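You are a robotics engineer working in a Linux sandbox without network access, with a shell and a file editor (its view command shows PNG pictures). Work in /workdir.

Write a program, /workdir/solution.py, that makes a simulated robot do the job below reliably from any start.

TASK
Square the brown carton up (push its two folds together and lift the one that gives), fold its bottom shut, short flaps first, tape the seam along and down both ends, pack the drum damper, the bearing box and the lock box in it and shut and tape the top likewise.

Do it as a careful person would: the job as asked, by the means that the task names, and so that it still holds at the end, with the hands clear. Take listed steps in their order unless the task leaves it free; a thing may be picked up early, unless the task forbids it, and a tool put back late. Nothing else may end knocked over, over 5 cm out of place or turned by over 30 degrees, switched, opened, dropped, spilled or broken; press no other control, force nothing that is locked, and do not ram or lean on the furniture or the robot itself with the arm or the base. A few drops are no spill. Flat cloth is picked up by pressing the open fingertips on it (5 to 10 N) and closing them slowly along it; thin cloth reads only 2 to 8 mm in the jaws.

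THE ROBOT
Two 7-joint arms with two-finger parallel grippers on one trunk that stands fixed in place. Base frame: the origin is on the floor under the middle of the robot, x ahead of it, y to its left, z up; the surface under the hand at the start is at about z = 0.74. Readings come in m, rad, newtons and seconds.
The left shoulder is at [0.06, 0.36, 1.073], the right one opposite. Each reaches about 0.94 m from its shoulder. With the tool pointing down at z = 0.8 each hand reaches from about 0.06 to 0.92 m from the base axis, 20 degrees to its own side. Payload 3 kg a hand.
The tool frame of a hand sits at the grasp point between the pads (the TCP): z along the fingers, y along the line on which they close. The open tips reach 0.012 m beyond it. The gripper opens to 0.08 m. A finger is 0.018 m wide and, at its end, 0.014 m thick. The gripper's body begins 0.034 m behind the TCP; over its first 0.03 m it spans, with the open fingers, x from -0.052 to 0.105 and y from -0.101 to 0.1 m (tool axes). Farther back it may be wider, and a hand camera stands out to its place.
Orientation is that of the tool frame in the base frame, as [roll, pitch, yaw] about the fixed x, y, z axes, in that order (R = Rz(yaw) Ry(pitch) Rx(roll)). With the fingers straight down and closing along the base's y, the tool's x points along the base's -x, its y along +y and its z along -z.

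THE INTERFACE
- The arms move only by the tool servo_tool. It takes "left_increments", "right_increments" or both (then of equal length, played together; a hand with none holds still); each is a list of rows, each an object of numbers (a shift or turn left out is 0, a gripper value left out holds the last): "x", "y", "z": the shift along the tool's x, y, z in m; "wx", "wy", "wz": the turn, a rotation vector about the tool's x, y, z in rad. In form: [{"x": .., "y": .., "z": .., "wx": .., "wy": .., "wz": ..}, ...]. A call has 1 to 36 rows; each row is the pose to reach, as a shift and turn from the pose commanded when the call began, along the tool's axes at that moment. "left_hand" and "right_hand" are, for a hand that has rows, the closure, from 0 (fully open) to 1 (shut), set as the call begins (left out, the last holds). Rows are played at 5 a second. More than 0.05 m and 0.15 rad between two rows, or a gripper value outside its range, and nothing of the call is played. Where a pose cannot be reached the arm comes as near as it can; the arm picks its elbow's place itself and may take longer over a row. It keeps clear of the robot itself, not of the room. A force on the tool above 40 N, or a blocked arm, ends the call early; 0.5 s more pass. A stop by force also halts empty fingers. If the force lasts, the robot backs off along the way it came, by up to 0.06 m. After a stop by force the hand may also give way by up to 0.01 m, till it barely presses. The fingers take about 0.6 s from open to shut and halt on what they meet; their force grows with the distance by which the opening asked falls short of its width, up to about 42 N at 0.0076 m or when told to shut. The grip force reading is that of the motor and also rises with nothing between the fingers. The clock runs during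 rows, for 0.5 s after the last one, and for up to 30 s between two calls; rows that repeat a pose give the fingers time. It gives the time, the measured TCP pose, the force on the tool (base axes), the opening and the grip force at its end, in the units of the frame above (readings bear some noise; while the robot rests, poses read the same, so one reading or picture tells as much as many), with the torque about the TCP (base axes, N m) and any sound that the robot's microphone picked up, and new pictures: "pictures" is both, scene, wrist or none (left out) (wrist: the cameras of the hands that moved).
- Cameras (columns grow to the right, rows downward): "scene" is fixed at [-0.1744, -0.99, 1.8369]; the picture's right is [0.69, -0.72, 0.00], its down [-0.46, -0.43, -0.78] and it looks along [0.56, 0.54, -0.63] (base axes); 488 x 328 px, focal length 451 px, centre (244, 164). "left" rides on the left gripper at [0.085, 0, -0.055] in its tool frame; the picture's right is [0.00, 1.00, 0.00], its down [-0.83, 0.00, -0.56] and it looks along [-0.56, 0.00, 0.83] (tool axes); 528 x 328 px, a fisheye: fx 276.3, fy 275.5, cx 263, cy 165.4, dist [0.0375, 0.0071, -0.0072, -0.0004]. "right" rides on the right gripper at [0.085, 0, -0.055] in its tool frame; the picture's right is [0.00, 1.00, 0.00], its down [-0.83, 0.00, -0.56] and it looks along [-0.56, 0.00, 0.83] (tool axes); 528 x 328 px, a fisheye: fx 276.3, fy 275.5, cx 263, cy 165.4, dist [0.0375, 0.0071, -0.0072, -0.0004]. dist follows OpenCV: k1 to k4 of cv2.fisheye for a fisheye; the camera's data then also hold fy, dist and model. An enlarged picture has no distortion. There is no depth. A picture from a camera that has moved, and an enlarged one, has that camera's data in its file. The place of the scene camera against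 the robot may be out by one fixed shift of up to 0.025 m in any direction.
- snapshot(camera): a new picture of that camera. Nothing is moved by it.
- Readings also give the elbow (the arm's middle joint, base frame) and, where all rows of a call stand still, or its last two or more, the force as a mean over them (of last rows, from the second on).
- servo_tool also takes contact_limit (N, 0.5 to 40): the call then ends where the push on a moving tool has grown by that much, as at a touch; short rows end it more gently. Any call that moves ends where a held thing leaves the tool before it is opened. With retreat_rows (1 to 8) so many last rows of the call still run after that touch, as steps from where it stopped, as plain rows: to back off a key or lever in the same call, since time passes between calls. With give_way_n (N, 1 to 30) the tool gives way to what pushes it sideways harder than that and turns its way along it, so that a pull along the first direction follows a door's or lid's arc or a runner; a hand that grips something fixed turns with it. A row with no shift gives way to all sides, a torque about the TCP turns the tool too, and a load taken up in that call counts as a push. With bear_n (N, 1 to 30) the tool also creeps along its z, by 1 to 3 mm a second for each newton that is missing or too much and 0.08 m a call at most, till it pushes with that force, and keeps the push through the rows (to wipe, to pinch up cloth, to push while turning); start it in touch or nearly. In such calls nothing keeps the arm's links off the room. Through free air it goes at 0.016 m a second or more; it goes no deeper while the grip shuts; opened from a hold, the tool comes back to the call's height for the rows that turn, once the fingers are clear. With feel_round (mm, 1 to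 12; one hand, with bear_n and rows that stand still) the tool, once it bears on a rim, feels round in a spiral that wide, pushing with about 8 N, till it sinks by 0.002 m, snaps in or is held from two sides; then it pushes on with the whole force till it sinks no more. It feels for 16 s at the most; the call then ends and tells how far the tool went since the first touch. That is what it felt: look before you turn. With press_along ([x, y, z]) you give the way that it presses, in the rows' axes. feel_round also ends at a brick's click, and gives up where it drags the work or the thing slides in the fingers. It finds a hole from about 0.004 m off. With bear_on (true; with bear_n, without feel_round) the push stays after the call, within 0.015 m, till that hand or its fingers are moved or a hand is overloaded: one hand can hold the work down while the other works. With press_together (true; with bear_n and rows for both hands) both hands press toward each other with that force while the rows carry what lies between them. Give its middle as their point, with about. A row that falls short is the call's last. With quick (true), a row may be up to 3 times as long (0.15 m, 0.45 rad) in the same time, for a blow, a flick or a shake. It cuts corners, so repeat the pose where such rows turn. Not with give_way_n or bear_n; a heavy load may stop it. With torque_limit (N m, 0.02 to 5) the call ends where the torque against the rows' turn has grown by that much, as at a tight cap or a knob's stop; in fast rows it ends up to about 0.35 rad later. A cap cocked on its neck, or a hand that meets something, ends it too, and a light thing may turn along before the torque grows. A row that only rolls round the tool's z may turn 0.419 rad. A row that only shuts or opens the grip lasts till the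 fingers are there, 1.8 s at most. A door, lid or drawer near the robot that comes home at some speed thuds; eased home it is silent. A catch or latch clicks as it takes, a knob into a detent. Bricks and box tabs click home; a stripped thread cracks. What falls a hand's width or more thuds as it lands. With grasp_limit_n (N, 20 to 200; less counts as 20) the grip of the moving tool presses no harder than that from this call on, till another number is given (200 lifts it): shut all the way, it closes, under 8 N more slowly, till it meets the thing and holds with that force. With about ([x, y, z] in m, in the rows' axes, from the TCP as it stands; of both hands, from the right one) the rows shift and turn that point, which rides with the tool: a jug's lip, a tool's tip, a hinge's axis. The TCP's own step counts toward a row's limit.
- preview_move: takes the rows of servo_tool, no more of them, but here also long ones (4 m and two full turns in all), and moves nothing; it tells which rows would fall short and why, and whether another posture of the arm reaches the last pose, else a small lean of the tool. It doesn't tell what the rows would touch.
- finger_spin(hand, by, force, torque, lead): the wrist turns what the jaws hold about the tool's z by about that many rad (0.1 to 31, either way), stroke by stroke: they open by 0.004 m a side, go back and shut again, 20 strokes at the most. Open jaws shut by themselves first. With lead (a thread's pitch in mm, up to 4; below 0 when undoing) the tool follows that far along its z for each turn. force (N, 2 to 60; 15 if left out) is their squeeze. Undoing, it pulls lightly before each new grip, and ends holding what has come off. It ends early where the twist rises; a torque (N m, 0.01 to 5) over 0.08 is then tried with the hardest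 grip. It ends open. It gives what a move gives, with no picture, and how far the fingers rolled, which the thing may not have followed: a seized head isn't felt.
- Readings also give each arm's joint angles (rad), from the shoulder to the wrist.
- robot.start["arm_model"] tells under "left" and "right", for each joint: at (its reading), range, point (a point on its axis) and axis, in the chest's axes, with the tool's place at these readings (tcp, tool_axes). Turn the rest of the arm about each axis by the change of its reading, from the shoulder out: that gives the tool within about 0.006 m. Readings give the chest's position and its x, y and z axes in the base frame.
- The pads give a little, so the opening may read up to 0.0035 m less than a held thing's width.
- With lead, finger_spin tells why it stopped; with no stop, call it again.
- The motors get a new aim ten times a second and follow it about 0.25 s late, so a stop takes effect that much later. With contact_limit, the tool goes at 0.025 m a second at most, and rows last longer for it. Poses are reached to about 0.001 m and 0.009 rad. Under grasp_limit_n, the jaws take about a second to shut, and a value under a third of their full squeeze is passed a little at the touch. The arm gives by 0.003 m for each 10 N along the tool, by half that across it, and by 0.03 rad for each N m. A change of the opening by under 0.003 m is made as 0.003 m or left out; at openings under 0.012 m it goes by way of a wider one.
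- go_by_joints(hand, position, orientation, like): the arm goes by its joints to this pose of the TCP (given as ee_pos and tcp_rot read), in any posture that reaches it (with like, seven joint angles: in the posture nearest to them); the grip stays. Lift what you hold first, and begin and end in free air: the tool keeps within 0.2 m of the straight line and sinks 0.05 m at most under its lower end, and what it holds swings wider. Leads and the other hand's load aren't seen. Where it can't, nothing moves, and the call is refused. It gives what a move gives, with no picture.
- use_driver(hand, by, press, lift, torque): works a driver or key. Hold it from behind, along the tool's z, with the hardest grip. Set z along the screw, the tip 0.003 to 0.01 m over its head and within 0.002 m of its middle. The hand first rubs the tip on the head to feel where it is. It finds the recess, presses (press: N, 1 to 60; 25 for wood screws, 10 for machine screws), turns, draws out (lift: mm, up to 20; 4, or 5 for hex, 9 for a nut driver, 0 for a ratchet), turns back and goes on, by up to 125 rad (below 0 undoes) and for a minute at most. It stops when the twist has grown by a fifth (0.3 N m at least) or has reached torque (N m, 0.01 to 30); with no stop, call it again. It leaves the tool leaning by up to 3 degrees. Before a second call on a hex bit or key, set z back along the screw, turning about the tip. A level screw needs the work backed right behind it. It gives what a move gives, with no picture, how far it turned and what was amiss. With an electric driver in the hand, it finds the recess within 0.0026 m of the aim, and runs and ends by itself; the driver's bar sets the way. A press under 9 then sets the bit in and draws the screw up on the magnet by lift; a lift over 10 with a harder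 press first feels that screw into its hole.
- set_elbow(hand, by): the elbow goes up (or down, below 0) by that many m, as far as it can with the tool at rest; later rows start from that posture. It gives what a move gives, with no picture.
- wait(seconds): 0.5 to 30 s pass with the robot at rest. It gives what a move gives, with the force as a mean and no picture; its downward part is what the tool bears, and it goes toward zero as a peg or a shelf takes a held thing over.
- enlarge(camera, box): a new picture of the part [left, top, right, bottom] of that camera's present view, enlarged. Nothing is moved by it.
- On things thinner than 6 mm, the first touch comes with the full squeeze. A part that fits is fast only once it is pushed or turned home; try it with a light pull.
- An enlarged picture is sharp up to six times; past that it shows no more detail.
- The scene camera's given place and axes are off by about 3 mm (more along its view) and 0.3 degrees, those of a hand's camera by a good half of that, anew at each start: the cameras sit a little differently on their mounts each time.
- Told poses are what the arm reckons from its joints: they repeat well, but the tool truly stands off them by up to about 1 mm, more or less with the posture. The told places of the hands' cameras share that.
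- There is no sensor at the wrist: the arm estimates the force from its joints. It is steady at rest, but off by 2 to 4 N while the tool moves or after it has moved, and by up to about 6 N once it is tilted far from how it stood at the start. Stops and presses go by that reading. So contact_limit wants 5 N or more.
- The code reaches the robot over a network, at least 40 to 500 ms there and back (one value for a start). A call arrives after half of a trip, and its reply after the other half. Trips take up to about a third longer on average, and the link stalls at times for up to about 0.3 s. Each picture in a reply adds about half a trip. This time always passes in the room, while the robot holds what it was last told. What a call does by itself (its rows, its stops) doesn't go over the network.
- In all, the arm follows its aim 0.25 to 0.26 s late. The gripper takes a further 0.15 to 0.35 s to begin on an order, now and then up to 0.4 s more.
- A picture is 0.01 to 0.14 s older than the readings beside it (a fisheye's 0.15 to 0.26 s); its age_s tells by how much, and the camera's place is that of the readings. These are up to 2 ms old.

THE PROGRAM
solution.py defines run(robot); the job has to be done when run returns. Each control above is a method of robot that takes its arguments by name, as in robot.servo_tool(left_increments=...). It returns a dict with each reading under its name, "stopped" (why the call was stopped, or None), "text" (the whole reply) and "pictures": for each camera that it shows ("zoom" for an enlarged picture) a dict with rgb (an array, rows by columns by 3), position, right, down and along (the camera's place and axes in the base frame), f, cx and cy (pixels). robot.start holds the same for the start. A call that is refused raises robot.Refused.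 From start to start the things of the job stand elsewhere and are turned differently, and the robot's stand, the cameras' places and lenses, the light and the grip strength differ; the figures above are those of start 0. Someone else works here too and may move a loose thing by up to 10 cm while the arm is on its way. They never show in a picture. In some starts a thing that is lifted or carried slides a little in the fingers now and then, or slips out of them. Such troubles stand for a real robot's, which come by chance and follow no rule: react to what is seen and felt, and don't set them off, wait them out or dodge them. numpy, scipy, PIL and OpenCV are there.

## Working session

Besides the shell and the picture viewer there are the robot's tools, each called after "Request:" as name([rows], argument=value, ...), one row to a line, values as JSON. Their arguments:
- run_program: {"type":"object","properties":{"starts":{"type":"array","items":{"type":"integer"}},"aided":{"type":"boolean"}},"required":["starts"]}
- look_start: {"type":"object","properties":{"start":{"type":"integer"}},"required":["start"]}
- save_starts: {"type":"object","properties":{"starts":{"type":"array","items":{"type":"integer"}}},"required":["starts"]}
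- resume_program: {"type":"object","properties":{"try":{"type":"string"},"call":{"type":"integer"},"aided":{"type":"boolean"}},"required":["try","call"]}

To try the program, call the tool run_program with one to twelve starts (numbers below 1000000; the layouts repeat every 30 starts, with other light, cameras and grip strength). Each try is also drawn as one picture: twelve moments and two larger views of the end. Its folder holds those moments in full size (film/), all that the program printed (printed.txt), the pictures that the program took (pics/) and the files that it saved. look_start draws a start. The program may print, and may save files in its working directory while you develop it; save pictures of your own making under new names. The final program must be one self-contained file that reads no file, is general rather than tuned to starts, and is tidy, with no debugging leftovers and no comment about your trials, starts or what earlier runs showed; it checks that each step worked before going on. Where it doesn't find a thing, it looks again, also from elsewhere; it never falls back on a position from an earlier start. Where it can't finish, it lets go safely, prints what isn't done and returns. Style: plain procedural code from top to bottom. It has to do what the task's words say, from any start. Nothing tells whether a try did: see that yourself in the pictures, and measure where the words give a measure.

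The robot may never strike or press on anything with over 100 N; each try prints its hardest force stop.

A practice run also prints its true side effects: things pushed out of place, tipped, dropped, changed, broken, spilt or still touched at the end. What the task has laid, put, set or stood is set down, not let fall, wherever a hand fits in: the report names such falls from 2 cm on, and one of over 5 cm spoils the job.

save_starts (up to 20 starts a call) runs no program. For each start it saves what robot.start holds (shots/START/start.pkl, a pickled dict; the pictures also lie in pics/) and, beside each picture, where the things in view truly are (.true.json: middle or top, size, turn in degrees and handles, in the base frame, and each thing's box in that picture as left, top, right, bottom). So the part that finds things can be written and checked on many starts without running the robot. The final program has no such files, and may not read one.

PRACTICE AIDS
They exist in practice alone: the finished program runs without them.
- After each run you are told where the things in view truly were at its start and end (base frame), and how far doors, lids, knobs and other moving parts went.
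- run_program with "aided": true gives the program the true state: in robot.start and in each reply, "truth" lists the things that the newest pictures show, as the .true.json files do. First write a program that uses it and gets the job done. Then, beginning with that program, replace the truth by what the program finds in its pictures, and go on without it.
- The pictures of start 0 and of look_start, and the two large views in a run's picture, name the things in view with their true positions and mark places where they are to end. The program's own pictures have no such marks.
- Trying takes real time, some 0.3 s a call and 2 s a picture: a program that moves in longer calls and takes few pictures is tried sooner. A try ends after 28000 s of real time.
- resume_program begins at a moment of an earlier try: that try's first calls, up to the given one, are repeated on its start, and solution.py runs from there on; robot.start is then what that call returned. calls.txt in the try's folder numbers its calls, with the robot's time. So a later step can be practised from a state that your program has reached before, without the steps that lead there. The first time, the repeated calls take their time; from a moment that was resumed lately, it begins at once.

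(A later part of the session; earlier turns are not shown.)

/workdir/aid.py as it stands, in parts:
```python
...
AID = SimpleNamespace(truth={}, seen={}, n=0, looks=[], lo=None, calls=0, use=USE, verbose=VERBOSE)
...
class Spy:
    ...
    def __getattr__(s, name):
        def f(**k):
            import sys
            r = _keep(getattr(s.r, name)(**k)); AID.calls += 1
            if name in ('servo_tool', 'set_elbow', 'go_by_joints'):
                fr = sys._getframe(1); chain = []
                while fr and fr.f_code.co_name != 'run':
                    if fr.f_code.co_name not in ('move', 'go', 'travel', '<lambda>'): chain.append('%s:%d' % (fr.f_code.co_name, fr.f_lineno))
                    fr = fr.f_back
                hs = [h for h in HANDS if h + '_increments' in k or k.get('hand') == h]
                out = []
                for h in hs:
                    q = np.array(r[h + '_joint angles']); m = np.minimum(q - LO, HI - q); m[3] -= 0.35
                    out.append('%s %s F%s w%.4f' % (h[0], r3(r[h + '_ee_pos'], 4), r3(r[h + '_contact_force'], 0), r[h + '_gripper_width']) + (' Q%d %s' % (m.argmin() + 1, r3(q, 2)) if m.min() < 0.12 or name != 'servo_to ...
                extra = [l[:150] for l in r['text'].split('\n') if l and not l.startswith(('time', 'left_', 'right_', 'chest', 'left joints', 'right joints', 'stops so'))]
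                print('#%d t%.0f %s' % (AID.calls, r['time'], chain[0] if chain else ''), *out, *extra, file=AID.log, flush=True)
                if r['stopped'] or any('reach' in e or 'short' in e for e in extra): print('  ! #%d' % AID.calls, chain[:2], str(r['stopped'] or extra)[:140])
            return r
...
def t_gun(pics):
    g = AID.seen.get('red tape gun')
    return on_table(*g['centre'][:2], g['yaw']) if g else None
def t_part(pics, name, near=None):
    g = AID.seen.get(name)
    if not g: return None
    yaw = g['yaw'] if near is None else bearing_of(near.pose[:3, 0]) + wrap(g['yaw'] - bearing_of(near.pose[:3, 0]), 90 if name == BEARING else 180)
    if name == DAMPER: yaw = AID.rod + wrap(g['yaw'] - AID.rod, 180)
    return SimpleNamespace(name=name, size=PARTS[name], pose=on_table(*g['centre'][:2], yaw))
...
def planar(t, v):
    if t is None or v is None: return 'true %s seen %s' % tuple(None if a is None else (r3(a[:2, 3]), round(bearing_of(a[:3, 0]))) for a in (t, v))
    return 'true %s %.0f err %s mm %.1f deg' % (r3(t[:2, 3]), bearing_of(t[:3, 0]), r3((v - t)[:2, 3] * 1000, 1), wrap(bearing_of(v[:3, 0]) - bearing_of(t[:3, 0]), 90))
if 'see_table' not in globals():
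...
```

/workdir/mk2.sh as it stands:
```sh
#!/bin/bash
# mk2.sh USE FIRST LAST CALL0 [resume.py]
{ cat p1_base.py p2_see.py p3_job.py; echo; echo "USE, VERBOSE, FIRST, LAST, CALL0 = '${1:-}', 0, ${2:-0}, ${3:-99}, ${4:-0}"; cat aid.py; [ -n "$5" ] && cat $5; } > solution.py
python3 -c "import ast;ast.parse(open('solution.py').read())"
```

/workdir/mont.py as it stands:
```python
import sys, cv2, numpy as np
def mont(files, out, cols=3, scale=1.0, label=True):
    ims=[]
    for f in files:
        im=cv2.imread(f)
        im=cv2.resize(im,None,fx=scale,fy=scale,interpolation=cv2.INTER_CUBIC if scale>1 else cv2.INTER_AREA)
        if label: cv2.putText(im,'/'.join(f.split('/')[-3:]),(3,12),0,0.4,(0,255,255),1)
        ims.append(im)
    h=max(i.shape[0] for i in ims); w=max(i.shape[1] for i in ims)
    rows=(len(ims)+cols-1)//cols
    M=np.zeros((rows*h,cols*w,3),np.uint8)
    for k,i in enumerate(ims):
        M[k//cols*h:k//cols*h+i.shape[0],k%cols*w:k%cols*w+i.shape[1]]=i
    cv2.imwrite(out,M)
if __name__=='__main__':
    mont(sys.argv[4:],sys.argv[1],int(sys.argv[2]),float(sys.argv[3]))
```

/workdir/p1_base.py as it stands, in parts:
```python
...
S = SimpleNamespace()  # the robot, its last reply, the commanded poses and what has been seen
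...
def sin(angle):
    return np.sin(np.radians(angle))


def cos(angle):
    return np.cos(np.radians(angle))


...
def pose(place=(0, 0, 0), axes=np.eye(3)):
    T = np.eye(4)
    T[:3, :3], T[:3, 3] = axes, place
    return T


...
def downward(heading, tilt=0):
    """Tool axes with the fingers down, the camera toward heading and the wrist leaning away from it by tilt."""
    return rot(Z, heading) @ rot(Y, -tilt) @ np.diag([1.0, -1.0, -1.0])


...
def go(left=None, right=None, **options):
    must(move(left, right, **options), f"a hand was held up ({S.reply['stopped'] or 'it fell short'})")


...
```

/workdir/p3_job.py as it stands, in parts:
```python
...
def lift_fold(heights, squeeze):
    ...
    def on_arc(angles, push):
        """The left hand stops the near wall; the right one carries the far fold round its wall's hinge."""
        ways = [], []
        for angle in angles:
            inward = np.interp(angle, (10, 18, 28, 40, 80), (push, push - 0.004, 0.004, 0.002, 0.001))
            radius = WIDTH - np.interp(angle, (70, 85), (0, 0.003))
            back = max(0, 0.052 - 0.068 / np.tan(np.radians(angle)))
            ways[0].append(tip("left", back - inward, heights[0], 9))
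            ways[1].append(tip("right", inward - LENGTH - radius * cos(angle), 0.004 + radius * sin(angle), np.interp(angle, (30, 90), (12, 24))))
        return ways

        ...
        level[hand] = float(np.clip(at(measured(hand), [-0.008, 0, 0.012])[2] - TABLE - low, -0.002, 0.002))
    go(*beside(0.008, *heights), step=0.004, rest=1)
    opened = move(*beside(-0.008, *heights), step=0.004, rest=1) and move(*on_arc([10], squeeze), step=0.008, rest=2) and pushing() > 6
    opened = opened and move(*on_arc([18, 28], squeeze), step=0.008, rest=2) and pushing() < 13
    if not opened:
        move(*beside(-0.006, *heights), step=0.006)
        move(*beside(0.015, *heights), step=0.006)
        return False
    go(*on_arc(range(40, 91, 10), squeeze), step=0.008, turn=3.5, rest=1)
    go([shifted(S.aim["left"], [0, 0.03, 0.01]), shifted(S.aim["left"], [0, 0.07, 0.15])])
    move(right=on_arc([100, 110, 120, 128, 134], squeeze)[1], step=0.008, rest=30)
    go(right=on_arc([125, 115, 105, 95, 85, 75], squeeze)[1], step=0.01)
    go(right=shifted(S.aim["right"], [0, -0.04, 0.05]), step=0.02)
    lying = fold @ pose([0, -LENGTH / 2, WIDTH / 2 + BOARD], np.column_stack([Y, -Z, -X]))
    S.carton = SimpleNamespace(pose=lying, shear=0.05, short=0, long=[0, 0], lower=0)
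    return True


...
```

```bash
cd /workdir && python3 - <<'E'
s=open('p3_job.py').read()
s=s.replace("back = max(0, 0.052 - 0.068 / np.tan(np.radians(angle)))","back = max(0, 0.036 - 0.065 * cos(angle) / sin(angle))")
s=s.replace("go(*on_arc(range(40, 91, 10), squeeze), step=0.008, turn=3.5, rest=1)","go(*on_arc(range(40, 101, 10), squeeze), step=0.008, turn=3.5, rest=1)")
s=s.replace("on_arc([100, 110, 120, 128, 134], squeeze)","on_arc([110, 120, 128, 134], squeeze)")
open('p3_job.py','w').write(s)
s=open('aid.py').read()
s=s.replace('''    g = AID.seen.get('red tape gun')
''','''    g = AID.seen.get('red tape gun')
    if not g and 'see_gun' not in AID.use and 'all' not in AID.use:
        S.robot.snapshot(camera='scene'); g = AID.truth.get('red tape gun')
        if not g:
            keep = dict(S.aim); go(right=pose([0.62, -0.5, 1.1], downward(180))); S.robot.snapshot(camera='right'); g = AID.truth.get('red tape gun'); go(right=keep['right'])
        AID.looks[-1]['truth']['red tape gun'] = g
''')
s=s.replace("if r['stopped'] or any(","if (r['stopped'] and 'as was asked' not in r['stopped']) or any(")
s=s.replace("    return 'true %s %.0f err","    return 'true %s %.0f err").replace("if t is None or v is None: return 'true %s seen %s'","if t is None or v is None: return '%s | %s'")
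open('aid.py','w').write(s)
E
./mk2.sh
```

```text
(no output)
```

Request:
run_program(starts=[0,3,6,10], aided=true)

```text
start 0: the program ran to its end; ended at 192 s after 105 calls; force stops 0; side effects: wj carton left bottom is still touched; wj carton back bottom is still touched; wj carton right bottom is still touched; wj carton front bottom is still touched; picture: runs/038_start0/film.png
truly, at the start (base frame, m): brown carton middle [0.751, -0.132, 0.742], turned -108.0 degrees; drum damper middle [0.657, 0.073, 0.753], turned 12.0 degrees; brown carton inside top [0.709, -0.118, 0.818], turned -108.0 degrees; bearing box middle [0.701, 0.171, 0.752], turned -73.0 degrees; lock box middle [0.859, 0.174, 0.759], turned 8.0 degrees; brown carton back bottom flap middle [0.62, -0.247, 0.751], turned to 0.0 degrees (shut 90.0, open 0.0); brown carton back wall middle [0.704, -0.274, 0.751], turned to 178.0 degrees (shut 90.0, open 0.0); brown carton front bottom flap middle [0.666, -0.104, 0.742], turned to 0.0 degrees (shut 90.0, open 0.0); brown carton back top flap middle [0.789, -0.302, 0.751], turned to 0.0 degrees (shut 90.0, open 0.0); brown carton left bottom flap middle [0.68, -0.077, 0.748], turned to 0.0 degrees (shut 90.0, open 0.0); brown carton left wall middle [0.76, -0.103, 0.748], turned to 2.0 degrees (shut 90.0, open 0.0); brown carton front top flap middle [0.835, -0.16, 0.742], turned to 0.0 degrees (shut 90.0, open 0.0)
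truly, at the end (base frame, m): brown carton middle [0.713, -0.037, 0.879], turned -177.0 degrees; drum damper middle [0.725, 0.31, 0.753], turned 0.0 degrees; brown carton inside top [0.719, -0.114, 0.923], turned -177.0 degrees; lock box middle [0.725, 0.22, 0.759], turned 0.0 degrees; brown carton right bottom flap middle [0.553, -0.09, 0.972], turned to 1.7 degrees (shut 90.0, open 0.0); brown carton back bottom flap middle [0.6, -0.136, 0.974], turned to -3.7 degrees (shut 90.0, open 0.0); brown carton right wall middle [0.548, -0.09, 0.887], turned to 35.2 degrees (shut 90.0, open 0.0); brown carton front bottom flap middle [0.717, -0.03, 0.967], turned to -9.9 degrees (shut 90.0, open 0.0); brown carton left bottom flap middle [0.759, -0.074, 0.961], turned to 13.4 degrees (shut 90.0, open 0.0); brown carton back wall middle [0.595, -0.134, 0.885], turned to 144.8 degrees (shut 90.0, open 0.0); brown carton left wall middle [0.76, -0.082, 0.877], turned to 35.2 degrees (shut 90.0, open 0.0); brown carton right top flap middle [0.544, -0.09, 0.802], turned to -0.0 degrees (shut 90.0, open 0.0); brown carton back top flap middle [0.591, -0.135, 0.796], turned to -0.9 degrees (shut 90.0, open 0.0); brown carton left top flap middle [0.756, -0.082, 0.792], turned to 0.0 degrees (shut 90.0, open 0.0); brown carton front top flap middle [0.708, -0.037, 0.79], turned to -0.8 degrees (shut 90.0, open 0.0); leaflet middle [1.057, -0.152, 0.873], turned -99.0 degrees
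truly, parts that move: brown carton back bottom flap turns from 90 (shut) to 0 (open) degrees: 0 at the start, -15.8 to 0.1 on the way, -3.7 at the end; brown carton back wall turns from 90 (shut) to 0 (open) degrees: 178 at the start, 45 to 178 on the way, 144.8 at the end; brown carton front bottom flap turns from 90 (shut) to 0 (open) degrees: 0 at the start, -25.2 to 0.1 on the way, -9.9 at the end; brown carton back top flap turns from 90 (shut) to 0 (open) degrees: 0 at the start, -7.4 to 3.1 on the way, -0.9 at the end; brown carton left bottom flap turns from 90 (shut) to 0 (open) degrees: 0 at the start, 0 to 27.3 on the way, 13.4 at the end; brown carton left wall turns from 90 (shut) to 0 (open) degrees: 2 at the start, 2 to 135 on the way, 35.2 at the end; brown carton front top flap turns from 90 (shut) to 0 (open) degrees: 0 at the start, -15.9 to 0.6 on the way, -0.8 at the end; brown carton right wall turns from 90 (shut) to 0 (open) degrees: 2 at the start, 2 to 135 on the way, 35.2 at the end
== finding the things #0 t0
   flat #4 ([0.728, -0.203], -18) | None
   gun #8 ([0.832, -0.576], 9) | None
   part #8 drum damper ([0.657, 0.073], 12) | None
   part #8 bearing box ([0.701, 0.171], -73) | None
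   part #8 lock box ([0.859, 0.174], 8) | None
== clearing a place to work on #8 t7
   part #12 drum damper ([0.657, 0.073], 12) | None
   part #24 bearing box ([0.701, 0.171], -73) | None
   part #36 lock box ([0.859, 0.174], 8) | None
== squaring the carton up #44 t76
   flat #50 ([0.728, -0.203], -18) | None
   flat #60 ([0.664, -0.154], 0) | None
   carton #77 [0.6645, -0.0785] yaw 0.3 shear -0.01 long [0.0, 0.0] dz 0.0003 tip 0.1 short [0.2, 0.1] other [0.0, 0.0, 0.0, -0.0]
== standing it bottom up #77 t139
   carton #88 [0.6512, -0.08] yaw -0.2 shear -0.00 long [0.0, 0.0] dz 0.0008 tip 0.0 short [0.2, 0.1] other [0.5, 2.0, 0.0, -0.0]
   carton #98 [0.66, -0.079] yaw 0.1 shear 0.02 long [0.0, 0.0] dz 0.0008 tip 0.0 short [0.2, 0.1] other [0.6, 0.9, 0.0, -0.0]
== folding the bottom shut #98 t174
  ! #102 ['fold_short_flaps:682', 'fold_shut:714'] ['left hand out of reach, approached as far as the arm can: row 3 (row 3: the arm would meet the other arm; short by 0.02 m and 0.0 rad)']
Stopped: a hand was held up (it fell short). Not done: folding the bottom shut; taping the bottom; turning the carton upright; spreading the top flaps; packing the drum damper; packing the bearing box; packing the lock box; folding the top shut; taping the top.
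  ! #103 ['lift_to:225', 'let_go:896'] ['left hand out of reach, approached as far as the arm can: row 1 (row 1: the arm would meet the other arm; short by 0.024 m and 0.0 rad)']
  ! #105 ['lift_to:225', 'let_go:905'] ['left hand out of reach, approached as far as the arm can: row 1 (row 1: the arm would meet the other arm; short by 0.018 m and 0.0 rad)']

start 3: the program ran to its end; ended at 224 s after 104 calls; force stops 1, the hardest at 40 N; side effects: wj carton left bottom is still touched; wj carton back bottom is still touched; wj carton right bottom is still touched; wj carton front bottom is still touched; picture: runs/038_start3/film.png
truly, at the start (base frame, m): brown carton middle [0.672, -0.145, 0.742], turned -85.0 degrees; drum damper middle [0.797, 0.063, 0.753], turned 2.0 degrees; brown carton inside top [0.627, -0.149, 0.818], turned -85.0 degrees; bearing box middle [0.716, 0.176, 0.752], turned -51.0 degrees; lock box middle [0.905, 0.147, 0.759], turned -16.0 degrees; brown carton back bottom flap middle [0.597, -0.302, 0.751], turned to 0.0 degrees (shut 90.0, open 0.0); brown carton right bottom flap middle [0.604, -0.332, 0.744], turned to -0.0 degrees (shut 90.0, open 0.0); brown carton front bottom flap middle [0.583, -0.153, 0.742], turned to 0.0 degrees (shut 90.0, open 0.0); brown carton back wall middle [0.686, -0.294, 0.751], turned to 178.0 degrees (shut 90.0, open 0.0); brown carton left bottom flap middle [0.584, -0.123, 0.748], turned to 0.0 degrees (shut 90.0, open 0.0); brown carton right wall middle [0.689, -0.324, 0.744], turned to 2.0 degrees (shut 90.0, open 0.0); brown carton left wall middle [0.669, -0.115, 0.748], turned to 2.0 degrees (shut 90.0, open 0.0); brown carton back top flap middle [0.774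, -0.285, 0.751], turned to 0.0 degrees (shut 90.0, open 0.0); brown carton right top flap middle [0.773, -0.316, 0.744], turned to -0.0 degrees (shut 90.0, open 0.0); brown carton left top flap middle [0.754, -0.107, 0.748], turned to 0.0 degrees (shut 90.0, open 0.0); brown carton front top flap middle [0.76, -0.136, 0.742], turned to 0.0 degrees (shut 90.0, open 0.0)
truly, at the end (base frame, m): brown carton middle [0.732, -0.048, 0.936], turned -178.0 degrees; drum damper middle [0.726, 0.309, 0.753], turned 0.0 degrees; brown carton inside top [0.733, -0.124, 0.982], turned -178.0 degrees; bearing box middle [0.785, 0.19, 0.752], turned 0.0 degrees; lock box middle [0.727, 0.4, 0.759], turned 0.0 degrees; brown carton right bottom flap middle [0.563, -0.092, 1.02], turned to 1.5 degrees (shut 90.0, open 0.0); brown carton back bottom flap middle [0.606, -0.135, 1.025], turned to -2.5 degrees (shut 90.0, open 0.0); brown carton right wall middle [0.563, -0.092, 0.935], turned to 32.0 degrees (shut 90.0, open 0.0); brown carton front bottom flap middle [0.73, -0.04, 1.025], turned to -9.5 degrees (shut 90.0, open 0.0); brown carton left bottom flap middle [0.77, -0.082, 1.021], turned to 12.4 degrees (shut 90.0, open 0.0); brown carton back wall middle [0.607, -0.134, 0.936], turned to 148.0 degrees (shut 90.0, open 0.0); brown carton left wall middle [0.775, -0.09, 0.937], turned to 32.0 degrees (shut 90.0, open 0.0); brown carton right top flap middle [0.564, -0.093, 0.85], turned to -0.5 degrees (shut 90.0, open 0.0); brown carton back top flap middle [0.608, -0.136, 0.847], turned to 0.2 degrees (shut 90.0, open 0.0); brown carton front top flap middle [0.733, -0.047, 0.848], turned to -3.1 degrees (shut 90.0, open 0.0); brown carton left top flap middle [0.776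, -0.091, 0.852], turned to 0.0 degrees (shut 90.0, open 0.0)
truly, parts that move: brown carton back bottom flap turns from 90 (shut) to 0 (open) degrees: 0 at the start, -10.9 to 0 on the way, -2.5 at the end; brown carton right bottom flap turns from 90 (shut) to 0 (open) degrees: -0 at the start, -0 to 4.8 on the way, 1.5 at the end; brown carton front bottom flap turns from 90 (shut) to 0 (open) degrees: 0 at the start, -19.8 to 0.3 on the way, -9.5 at the end; brown carton back wall turns from 90 (shut) to 0 (open) degrees: 178 at the start, 45 to 178 on the way, 148 at the end; brown carton left bottom flap turns from 90 (shut) to 0 (open) degrees: 0 at the start, 0 to 22.6 on the way, 12.4 at the end; brown carton right wall turns from 90 (shut) to 0 (open) degrees: 2 at the start, 2 to 135 on the way, 32 at the end; brown carton left wall turns from 90 (shut) to 0 (open) degrees: 2 at the start, 2 to 135 on the way, 32 at the end; brown carton back top flap turns from 90 (shut) to 0 (open) degrees: 0 at the start, 0 to 10.6 on the way, 0.2 at the end
== finding the things #0 t0
   flat #4 ([0.679, -0.22], 5) | None
   gun #8 ([0.836, -0.54], 24) | None
   part #8 drum damper ([0.797, 0.063], 2) | None
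   part #8 bearing box ([0.716, 0.176], -51) | None
   part #8 lock box ([0.905, 0.147], -16) | None
== clearing a place to work on #8 t9
   part #12 drum damper ([0.797, 0.063], 2) | None
   part #25 lock box ([0.905, 0.147], -16) | None
   part #37 bearing box ([0.716, 0.176], -51) | None
== squaring the carton up #45 t91
   flat #50 ([0.679, -0.22], 5) | None
   flat #60 ([0.662, -0.156], 0) | None
   carton #77 [0.6626, -0.0788] yaw -0.2 shear -0.02 long [0.0, 0.0] dz 0.0003 tip 0.0 short [0.0, 0.1] other [0.1, 0.0, 0.0, -0.0]
== standing it bottom up #77 t161
   carton #88 [0.6481, -0.0798] yaw 0.3 shear 0.01 long [0.0, 0.0] dz -0.0012 tip 1.6 short [0.0, 0.1] other [0.1, 0.7, 0.0, -0.0]
   carton #98 [0.662, -0.0805] yaw -0.3 shear 0.03 long [0.0, -0.0] dz 0.0008 tip 0.0 short [0.0, 0.1] other [-0.1, 0.7, 0.0, -0.0]
== folding the bottom shut #98 t206
  ! #101 ['fold_short_flaps:681', 'fold_shut:714'] stopped in row 29 (right hand): the force on the tool passed its limit at 40 N (the readings are from after the stop); the commanded pose is
Stopped: a hand was held up (stopped in row 29 (right hand): the force on the tool passed its limit at 40 N (the readings are from after the stop); the commanded pose is now the measured one). Not done: folding the bottom shut; taping the bottom; turning the carton upright; spreading the top flaps; packing the drum damper; packing the bearing box; packing the lock box; folding the top shut; taping the top.
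  ! #102 ['lift_to:225', 'let_go:896'] ['left hand out of reach, approached as far as the arm can: row 3 (row 3: the arm would meet the other arm; short by 0.019 m and 0.0 rad)']
  ! #104 ['lift_to:225', 'let_go:905'] ['left hand out of reach, approached as far as the arm can: row 1 (row 1: the arm would meet the other arm; short by 0.012 m and 0.0 rad)']

start 6: the program ran to its end; ended at 169 s after 88 calls; force stops 2, the hardest at 40 N; side effects: wj carton left bottom is still touched; wj carton back bottom is still touched; wj carton front bottom is still touched; picture: runs/038_start6/film.png
truly, at the start (base frame, m): brown carton middle [0.692, -0.172, 0.742], turned -63.0 degrees; drum damper middle [0.761, 0.059, 0.753], turned -41.0 degrees; brown carton inside top [0.653, -0.192, 0.818], turned -63.0 degrees; bearing box middle [0.61, 0.147, 0.752], turned -84.0 degrees; lock box middle [0.791, 0.185, 0.759], turned -11.0 degrees; brown carton back bottom flap middle [0.68, -0.346, 0.751], turned to 0.0 degrees (shut 90.0, open 0.0); brown carton front bottom flap middle [0.613, -0.212, 0.742], turned to 0.0 degrees (shut 90.0, open 0.0); brown carton back wall middle [0.759, -0.306, 0.751], turned to 178.0 degrees (shut 90.0, open 0.0); brown carton left bottom flap middle [0.603, -0.183, 0.748], turned to 0.0 degrees (shut 90.0, open 0.0); red tape gun middle [0.762, -0.5, 0.769], turned 6.0 degrees; brown carton left wall middle [0.679, -0.145, 0.748], turned to 2.0 degrees (shut 90.0, open 0.0); brown carton back top flap middle [0.839, -0.267, 0.751], turned to 0.0 degrees (shut 90.0, open 0.0); brown carton front top flap middle [0.772, -0.133, 0.742], turned to 0.0 degrees (shut 90.0, open 0.0); brown carton left top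 flap middle [0.755, -0.107, 0.748], turned to 0.0 degrees (shut 90.0, open 0.0)
truly, at the end (base frame, m): brown carton middle [0.729, -0.04, 0.908], turned -176.0 degrees; drum damper middle [0.725, 0.31, 0.753], turned 0.0 degrees; brown carton inside top [0.734, -0.116, 0.954], turned -176.0 degrees; bearing box middle [0.725, 0.4, 0.752], turned 0.0 degrees; lock box middle [0.791, 0.185, 0.759], turned -11.0 degrees; brown carton right bottom flap middle [0.565, -0.092, 0.994], turned to 1.5 degrees (shut 90.0, open 0.0); brown carton back bottom flap middle [0.612, -0.135, 0.999], turned to -1.3 degrees (shut 90.0, open 0.0); brown carton right wall middle [0.564, -0.094, 0.909], turned to 34.2 degrees (shut 90.0, open 0.0); brown carton front bottom flap middle [0.729, -0.033, 0.996], turned to -8.1 degrees (shut 90.0, open 0.0); brown carton left bottom flap middle [0.772, -0.075, 0.993], turned to 11.2 degrees (shut 90.0, open 0.0); brown carton back wall middle [0.611, -0.136, 0.91], turned to 145.8 degrees (shut 90.0, open 0.0); brown carton left wall middle [0.776, -0.083, 0.909], turned to 34.2 degrees (shut 90.0, open 0.0); brown carton right top flap middle [0.564, -0.095, 0.824], turned to -0.0 degrees (shut 90.0, open 0.0); brown carton back top flap middle [0.611, -0.138, 0.821], turned to 0.1 degrees (shut 90.0, open 0.0); brown carton front top flap middle [0.729, -0.042, 0.819], turned to -1.0 degrees (shut 90.0, open 0.0); brown carton left top flap middle [0.776, -0.085, 0.824], turned to 0.0 degrees (shut 90.0, open 0.0)
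truly, parts that move: brown carton back bottom flap turns from 90 (shut) to 0 (open) degrees: 0 at the start, -10.5 to 0.1 on the way, -1.3 at the end; brown carton front bottom flap turns from 90 (shut) to 0 (open) degrees: 0 at the start, -19.6 to 0.2 on the way, -8.1 at the end; brown carton back wall turns from 90 (shut) to 0 (open) degrees: 178 at the start, 45 to 178 on the way, 145.8 at the end; brown carton left bottom flap turns from 90 (shut) to 0 (open) degrees: 0 at the start, 0 to 22.4 on the way, 11.2 at the end; brown carton left wall turns from 90 (shut) to 0 (open) degrees: 2 at the start, 2 to 135 on the way, 34.2 at the end; brown carton back top flap turns from 90 (shut) to 0 (open) degrees: 0 at the start, 0 to 6.3 on the way, 0.1 at the end; brown carton front top flap turns from 90 (shut) to 0 (open) degrees: 0 at the start, -1.6 to 0.4 on the way, -1 at the end; brown carton left top flap turns from 90 (shut) to 0 (open) degrees: 0 at the start, 0 to 0 on the way, 0 at the end
== finding the things #0 t0
   flat #4 ([0.726, -0.239], 27) | None
   gun #4 ([0.762, -0.5], 6) | None
   part #4 drum damper ([0.761, 0.059], -41) | None
   part #4 bearing box ([0.61, 0.147], -84) | None
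   part #4 lock box ([0.791, 0.185], -11) | None
== clearing a place to work on #4 t3
   part #8 drum damper ([0.761, 0.059], -41) | None
   part #21 bearing box ([0.61, 0.147], -84) | None
== squaring the carton up #29 t52
   flat #34 ([0.726, -0.239], 27) | None
   flat #44 ([0.663, -0.161], -1) | None
  ! #47 ['lift_fold:554', 'square_up:577'] stopped in row 4 (right hand): the force on the tool passed its limit at 40 N (the readings are from after the stop); the commanded pose is 
   carton #61 [0.6647, -0.085] yaw -1.1 shear -0.01 long [0.0, 0.0] dz 0.0002 tip 0.1 short [0.0, 0.1] other [0.1, 0.0, 0.0, -0.0]
== standing it bottom up #61 t114
   carton #72 [0.6496, -0.08] yaw -0.1 shear 0.00 long [0.0, 0.0] dz 0.0008 tip 0.0 short [0.0, 0.1] other [0.3, 1.0, 0.0, -0.0]
   carton #82 [0.661, -0.0801] yaw 0.2 shear 0.01 long [0.0, 0.0] dz 0.0008 tip 0.0 short [0.0, 0.1] other [0.4, 0.8, 0.0, -0.0]
== folding the bottom shut #82 t152
  ! #85 ['fold_short_flaps:681', 'fold_shut:714'] stopped in row 28 (right hand): the force on the tool passed its limit at 40 N (the readings are from after the stop); the commanded pose is
Stopped: a hand was held up (stopped in row 28 (right hand): the force on the tool passed its limit at 40 N (the readings are from after the stop); the commanded pose is now the measured one). Not done: folding the bottom shut; taping the bottom; turning the carton upright; spreading the top flaps; packing the drum damper; packing the bearing box; packing the lock box; folding the top shut; taping the top.
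  ! #86 ['lift_to:225', 'let_go:896'] ['left hand out of reach, approached as far as the arm can: row 2 (row 2: the arm would meet the other arm; short by 0.004 m and 0.0 rad)']
  ! #88 ['lift_to:225', 'let_go:905'] ['left hand out of reach, approached as far as the arm can: row 1 (row 1: the arm would meet the other arm; short by 0.031 m and 0.0 rad)']

start 10: the program ran to its end; ended at 175 s after 90 calls; force stops 1, the hardest at 40 N; side effects: wj carton left bottom is still touched; wj carton right bottom is still touched; wj carton front bottom is still touched; picture: runs/038_start10/film.png
truly, at the start (base frame, m): brown carton middle [0.722, -0.096, 0.742], turned -112.0 degrees; drum damper middle [0.742, 0.062, 0.753], turned -6.0 degrees; brown carton inside top [0.68, -0.079, 0.818], turned -112.0 degrees; bearing box middle [0.603, 0.097, 0.752], turned -89.0 degrees; lock box middle [0.688, 0.233, 0.759], turned -33.0 degrees; brown carton back bottom flap middle [0.582, -0.201, 0.751], turned to 0.0 degrees (shut 90.0, open 0.0); brown carton right bottom flap middle [0.575, -0.231, 0.744], turned to -0.0 degrees (shut 90.0, open 0.0); brown carton back wall middle [0.665, -0.235, 0.751], turned to 178.0 degrees (shut 90.0, open 0.0); brown carton front bottom flap middle [0.639, -0.063, 0.742], turned to 0.0 degrees (shut 90.0, open 0.0); brown carton left bottom flap middle [0.655, -0.036, 0.748], turned to 0.0 degrees (shut 90.0, open 0.0); brown carton left wall middle [0.733, -0.069, 0.748], turned to 2.0 degrees (shut 90.0, open 0.0); brown carton back top flap middle [0.747, -0.269, 0.751], turned to 0.0 degrees (shut 90.0, open 0.0); brown carton front top flap middle [0.804, -0.13, 0.742], turned to 0.0 degrees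 (shut 90.0, open 0.0); brown carton left top flap middle [0.812, -0.101, 0.748], turned to 0.0 degrees (shut 90.0, open 0.0)
truly, at the end (base frame, m): brown carton middle [0.716, -0.044, 0.916], turned -178.0 degrees; drum damper middle [0.665, 0.34, 0.753], turned 0.0 degrees; brown carton inside top [0.716, -0.118, 0.965], turned -178.0 degrees; bearing box middle [0.815, 0.251, 0.752], turned 0.0 degrees; lock box middle [0.688, 0.233, 0.759], turned -33.0 degrees; brown carton right bottom flap middle [0.548, -0.089, 0.995], turned to 4.0 degrees (shut 90.0, open 0.0); brown carton back bottom flap middle [0.592, -0.135, 1.004], turned to -4.9 degrees (shut 90.0, open 0.0); brown carton left bottom flap middle [0.753, -0.077, 1.003], turned to 14.2 degrees (shut 90.0, open 0.0); brown carton front bottom flap middle [0.712, -0.03, 1.003], turned to -12.5 degrees (shut 90.0, open 0.0); brown carton right wall middle [0.55, -0.092, 0.91], turned to 35.2 degrees (shut 90.0, open 0.0); brown carton back wall middle [0.596, -0.137, 0.916], turned to 144.8 degrees (shut 90.0, open 0.0); brown carton left wall middle [0.762, -0.089, 0.921], turned to 35.3 degrees (shut 90.0, open 0.0); brown carton right top flap middle [0.555, -0.097, 0.826], turned to -0.1 degrees (shut 90.0, open 0.0); brown carton back top flap middle [0.601, -0.143, 0.827], turned to -0.7 degrees (shut 90.0, open 0.0); brown carton left top flap middle [0.767, -0.095, 0.836], turned to 0.0 degrees (shut 90.0, open 0.0); brown carton front top flap middle [0.721, -0.049, 0.827], turned to -1.1 degrees (shut 90.0, open 0.0)
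truly, parts that move: brown carton back bottom flap turns from 90 (shut) to 0 (open) degrees: 0 at the start, -15.8 to 0 on the way, -4.9 at the end; brown carton right bottom flap turns from 90 (shut) to 0 (open) degrees: -0 at the start, -0 to 4 on the way, 4 at the end; brown carton back wall turns from 90 (shut) to 0 (open) degrees: 178 at the start, 45 to 178 on the way, 144.8 at the end; brown carton front bottom flap turns from 90 (shut) to 0 (open) degrees: 0 at the start, -25.3 to 0.2 on the way, -12.5 at the end; brown carton left bottom flap turns from 90 (shut) to 0 (open) degrees: 0 at the start, 0 to 27.4 on the way, 14.2 at the end; brown carton left wall turns from 90 (shut) to 0 (open) degrees: 2 at the start, 2 to 135 on the way, 35.3 at the end; brown carton back top flap turns from 90 (shut) to 0 (open) degrees: 0 at the start, -5.7 to 1.6 on the way, -0.7 at the end; brown carton front top flap turns from 90 (shut) to 0 (open) degrees: 0 at the start, -16.5 to 0.7 on the way, -1.1 at the end
== finding the things #0 t0
   flat #4 ([0.694, -0.166], -22) | None
   gun #4 ([0.731, -0.561], 17) | None
   part #4 drum damper ([0.742, 0.062], -6) | None
   part #4 bearing box ([0.603, 0.097], -89) | None
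   part #4 lock box ([0.688, 0.233], -33) | None
== clearing a place to work on #4 t3
   part #8 drum damper ([0.742, 0.062], -6) | None
   part #21 bearing box ([0.603, 0.097], -89) | None
== squaring the carton up #29 t55
   flat #34 ([0.694, -0.166], -22) | None
   flat #44 ([0.66, -0.152], 0) | None
  ! #47 ['lift_fold:554', 'square_up:577'] stopped in row 4 (right hand): the force on the tool passed its limit at 40 N (the readings are from after the stop); the commanded pose is 
   carton #61 [0.661, -0.0736] yaw 0.0 shear -0.01 long [0.0, 0.0] dz 0.0002 tip 0.0 short [0.0, 0.1] other [0.1, 0.0, 0.0, -0.0]
== standing it bottom up #61 t119
   carton #72 [0.6503, -0.0792] yaw 0.2 shear 0.01 long [0.0, 0.0] dz 0.0008 tip 0.0 short [0.0, 0.1] other [0.6, 0.8, 0.0, -0.0]
   carton #83 [0.658, -0.0792] yaw 0.4 shear 0.01 long [0.0, -0.0] dz 0.0008 tip 0.0 short [0.0, 0.1] other [0.7, 0.4, 0.0, -0.0]
== folding the bottom shut #83 t159
  ! #87 ['fold_short_flaps:682', 'fold_shut:714'] ['left hand out of reach, approached as far as the arm can: row 3 (row 3: the arm would meet the other arm; short by 0.005 m and 0.0 rad)']
Stopped: a hand was held up (it fell short). Not done: folding the bottom shut; taping the bottom; turning the carton upright; spreading the top flaps; packing the drum damper; packing the bearing box; packing the lock box; folding the top shut; taping the top.
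  ! #88 ['lift_to:225', 'let_go:896'] ['left hand out of reach, approached as far as the arm can: row 1 (row 1: the arm would meet the other arm; short by 0.013 m and 0.0 rad)']
  ! #90 ['lift_to:225', 'let_go:905'] ['left hand out of reach, approached as far as the arm can: row 2 (row 2: the arm would meet the other arm; short by 0.02 m and 0.0 rad)']
```

```bash
cd /workdir && sed -n '/== standing/,$p' runs/038_start6/moves.txt | cut -c1-330 | tail -14; grep -n "#4[5-8] " runs/038_start6/moves.txt | cut -c1-400; cat e17.py | head -40; ls runs/038_start6/film; python3 mont.py v/a.png 2 1 runs/038_start6/film/$(ls runs/038_start6/film | sed -n 11p) runs/038_start6/film/$(ls runs/038_start6/film | sed -n 12p)
```

```text
#73 t137 carry_by_flap:622 r [0.7264, -0.0793, 1.0293] F[-0.0, 1.0, -0.0] w0.0400
#74 t138 carry_by_flap:623 r [0.7264, -0.0804, 0.9805] F[-1.0, 0.0, -1.0] w0.0400
#75 t140 set_jaws:205 r [0.7264, -0.0805, 0.98] F[-2.0, 0.0, 0.0] w0.0032
#76 t145 carry_by_flap:625 r [0.6597, -0.1564, 0.98] F[-2.0, -1.0, -0.0] w0.0032
#77 t147 set_jaws:205 r [0.6597, -0.1565, 0.98] F[-2.0, -1.0, -0.0] w0.0401
#78 t148 carry_by_flap:627 r [0.6599, -0.1564, 1.0301] F[-0.0, 2.0, -1.0] w0.0401
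#79 t151 stand_by:299 l [0.6202, 0.1092, 1.0995] F[1.0, 2.0, 0.0] w0.0796 r [0.6195, -0.2702, 1.1001] F[1.0, 1.0, 2.0] w0.0800
== folding the bottom shut
#83 t155 fold_short_flaps:679 l [0.4792, -0.0362, 1.0259] F[1.0, 1.0, -0.0] w0.0796 r [0.7482, -0.1254, 1.045] F[-1.0, 0.0, 1.0] w0.0800
#84 t157 fold_short_flaps:680 l [0.4791, -0.0367, 0.9654] F[1.0, 0.0, 1.0] w0.0796 r [0.7479, -0.1242, 0.9838] F[0.0, 1.0, 0.0] w0.0800
#85 t165 fold_short_flaps:681 l [0.5693, -0.0374, 0.9281] F[-4.0, 1.0, 6.0] w0.0796 r [0.6746, -0.124, 0.9519] F[5.0, 1.0, 3.0] w0.0800 stopped in row 28 (right hand): the force on the tool passed its limit at 40 N (the readings are from after the stop); the commanded pose is now the m
#86 t166 lift_to:225 l [0.5719, -0.0377, 0.9803] F[-3.0, 1.0, -0.0] w0.0792 r [0.6743, -0.1253, 0.9981] F[2.0, 1.0, -2.0] w0.0800 left hand out of reach, approached as far as the arm can: row 2 (row 2: the arm would meet the other arm; short by 0.004 m and 0.0 rad)
#87 t168 let_go:904 l [0.5716, -0.0366, 0.9811] F[-3.0, 1.0, -1.0] w0.0792 r [0.6742, -0.1249, 0.9981] F[0.0, 1.0, -2.0] w0.0800
#88 t168 lift_to:225 l [0.5718, -0.0364, 0.9855] F[-2.0, 1.0, -0.0] w0.0794 r [0.6736, -0.1241, 1.0238] F[-2.0, -1.0, -0.0] w0.0800 left hand out of reach, approached as far as the arm can: row 1 (row 1: the arm would meet the other arm; short by 0.031 m and 0.0 rad)
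35:#45 t77 lift_fold:552 l [0.6674, 0.0438, 0.8307] F[1.0, 0.0, 1.0] w0.0396 r [0.6594, -0.3658, 0.8297] F[0.0, 1.0, 1.0] w0.0400
36:#46 t78 lift_fold:553 l [0.6674, 0.0404, 0.7622] F[2.0, 0.0, 0.0] w0.0396 r [0.6593, -0.3634, 0.7629] F[1.0, 0.0, -1.0] w0.0400
37:#47 t80 lift_fold:554 l [0.6673, 0.0406, 0.7537] F[2.0, 1.0, 2.0] w0.0397 r [0.6592, -0.363, 0.7538] F[-1.0, 1.0, 1.0] w0.0400 stopped in row 4 (right hand): the force on the tool passed its limit at 40 N (the readings are from after the stop); the commanded pose is now the me
38:#48 t81 lift_fold:557 l [0.6663, 0.0369, 0.7558] F[1.0, 2.0, 1.0] w0.0396 r [0.6591, -0.3595, 0.7595] F[1.0, -0.0, 0.0] w0.0400
def flap(o,half,phi,r,dz=0):
    # point on the outer face of the flap hinged on side o
    a=np.radians(phi); d=-o*np.sin(a)+Z*np.cos(a); n=o*np.cos(a)+Z*np.sin(a)
    return o*half+Z*dz+d*r+n*0.0035,n
def run(robot):
    begin(robot); S.scene=snap(); C=carton()
    F=pose([*C[:2,3],0.843],rot(Z,np.degrees(np.arctan2(-C[1,0],-C[0,0]))))
    u,v=X,Y
    def holder(phi,r=0.06):
        p,n=flap(u,0.105,phi,r,-0.0035); return F@pose(p-0.045*v-0.040*u+0.012*Z,aim(-Z,-v))
    def pusher(phi,r=0.056,t=15):
        p,n=flap(-u,0.105,phi,r,-0.0035); t=np.radians(t); R=aim(-Z*np.cos(t)+u*np.sin(t),v); lead=u*np.cos(t)+Z*np.sin(t)
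        return F@pose(p+0.045*v-lead*(0.054-0.014*max(0,(phi-75)/15))-R[:,2]*0.012,R)
    jump('right',pose([0.66,-0.25,1.03],aim(-Z,-v)),[0,0.3,0,1.8,0,1.0,-1.3])
    jump('left',pose([0.58,0.08,1.03],aim(-Z,v)),[0,0.3,0,1.8,0,1.0,1.8]); joints()
    H=shifted(holder(0),0.012*u); P=shifted(pusher(0),-0.012*u)
    move(right=[shifted(H,[0,0,0.05]),H],left=[shifted(P,[0,0,0.05]),P],grip={'left':0,'right':0},rest=1,pictures='scene'); carton(); joints()
    for angs in (((0,0),(15,15),(30,35)),((40,55),(50,72)),((62,85),(75,90),(90,90))):
        move(right=[holder(a) for a,b in angs],left=[pusher(b) for a,b in angs],step=0.006,rest=2,pictures='scene'); carton()
    joints()
    def tip(s,phi,r=None,lean=None,x=0):
        r=r or np.interp(phi,(-70,0,45),(0.055,0.064,0.048)); lean=lean or np.interp(phi,(-70,0,45,90),(5,30,30,43))
        o=s*v; t=np.radians(lean); p,n=flap(o,0.075,phi,r)
        R=aim(-o*np.cos(t)-Z*np.sin(t),o*np.sin(t)-Z*np.cos(t))
        return F@pose(u*x+p+n*0.008*abs(n@R[:,0]),R)@pose([0,0,-0.012])
    L=S.cmd['left']
    move(left=[shifted(L,[-0.01,0,0.03]),shifted(L,[-0.03,0.06,0.10])],step=0.015,pictures='scene'); carton()
    T=tip(1,-85,lean=10)
    jump('left',shifted(T,[0,0.06,0.10])); joints()
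    move(left=[shifted(T,[0,0.05,0.02]),T],grip={'left':0.2},rest=1,pictures='scene'); carton(); joints()
    for angs in ((-70,-55,-40,-20),(0,15,30,45),(60,75,90)):
        move(left=[tip(1,a) for a in angs],step=0.007,rest=2,pictures='scene'); carton()
    H=S.cmd['right']
    move(right=[shifted(H,[0,0,0.10])],step=0.02,rest=1,pictures='scene'); carton()
    T=tip(-1,-85,lean=10)
    move(right=shifted(H,[0,-0.08,0.12]))
    jump('right',shifted(T,[0,-0.06,0.10])); joints()
    move(right=[shifted(T,[0,-0.05,0.02]),T],grip={'right':0.2},rest=1,pictures='scene'); carton(); joints()
    for angs in ((-70,-55,-40,-20),(0,15,30,45),(60,75,90)):
        move(right=[tip(-1,a) for a in angs],step=0.007,rest=2,pictures='scene'); carton()
00_0s.png
01_11s.png
02_26s.png
03_40s.png
04_52s.png
05_63s.png
06_83s.png
07_103s.png
08_118s.png
09_134s.png
10_155s.png
11_169s.png
```

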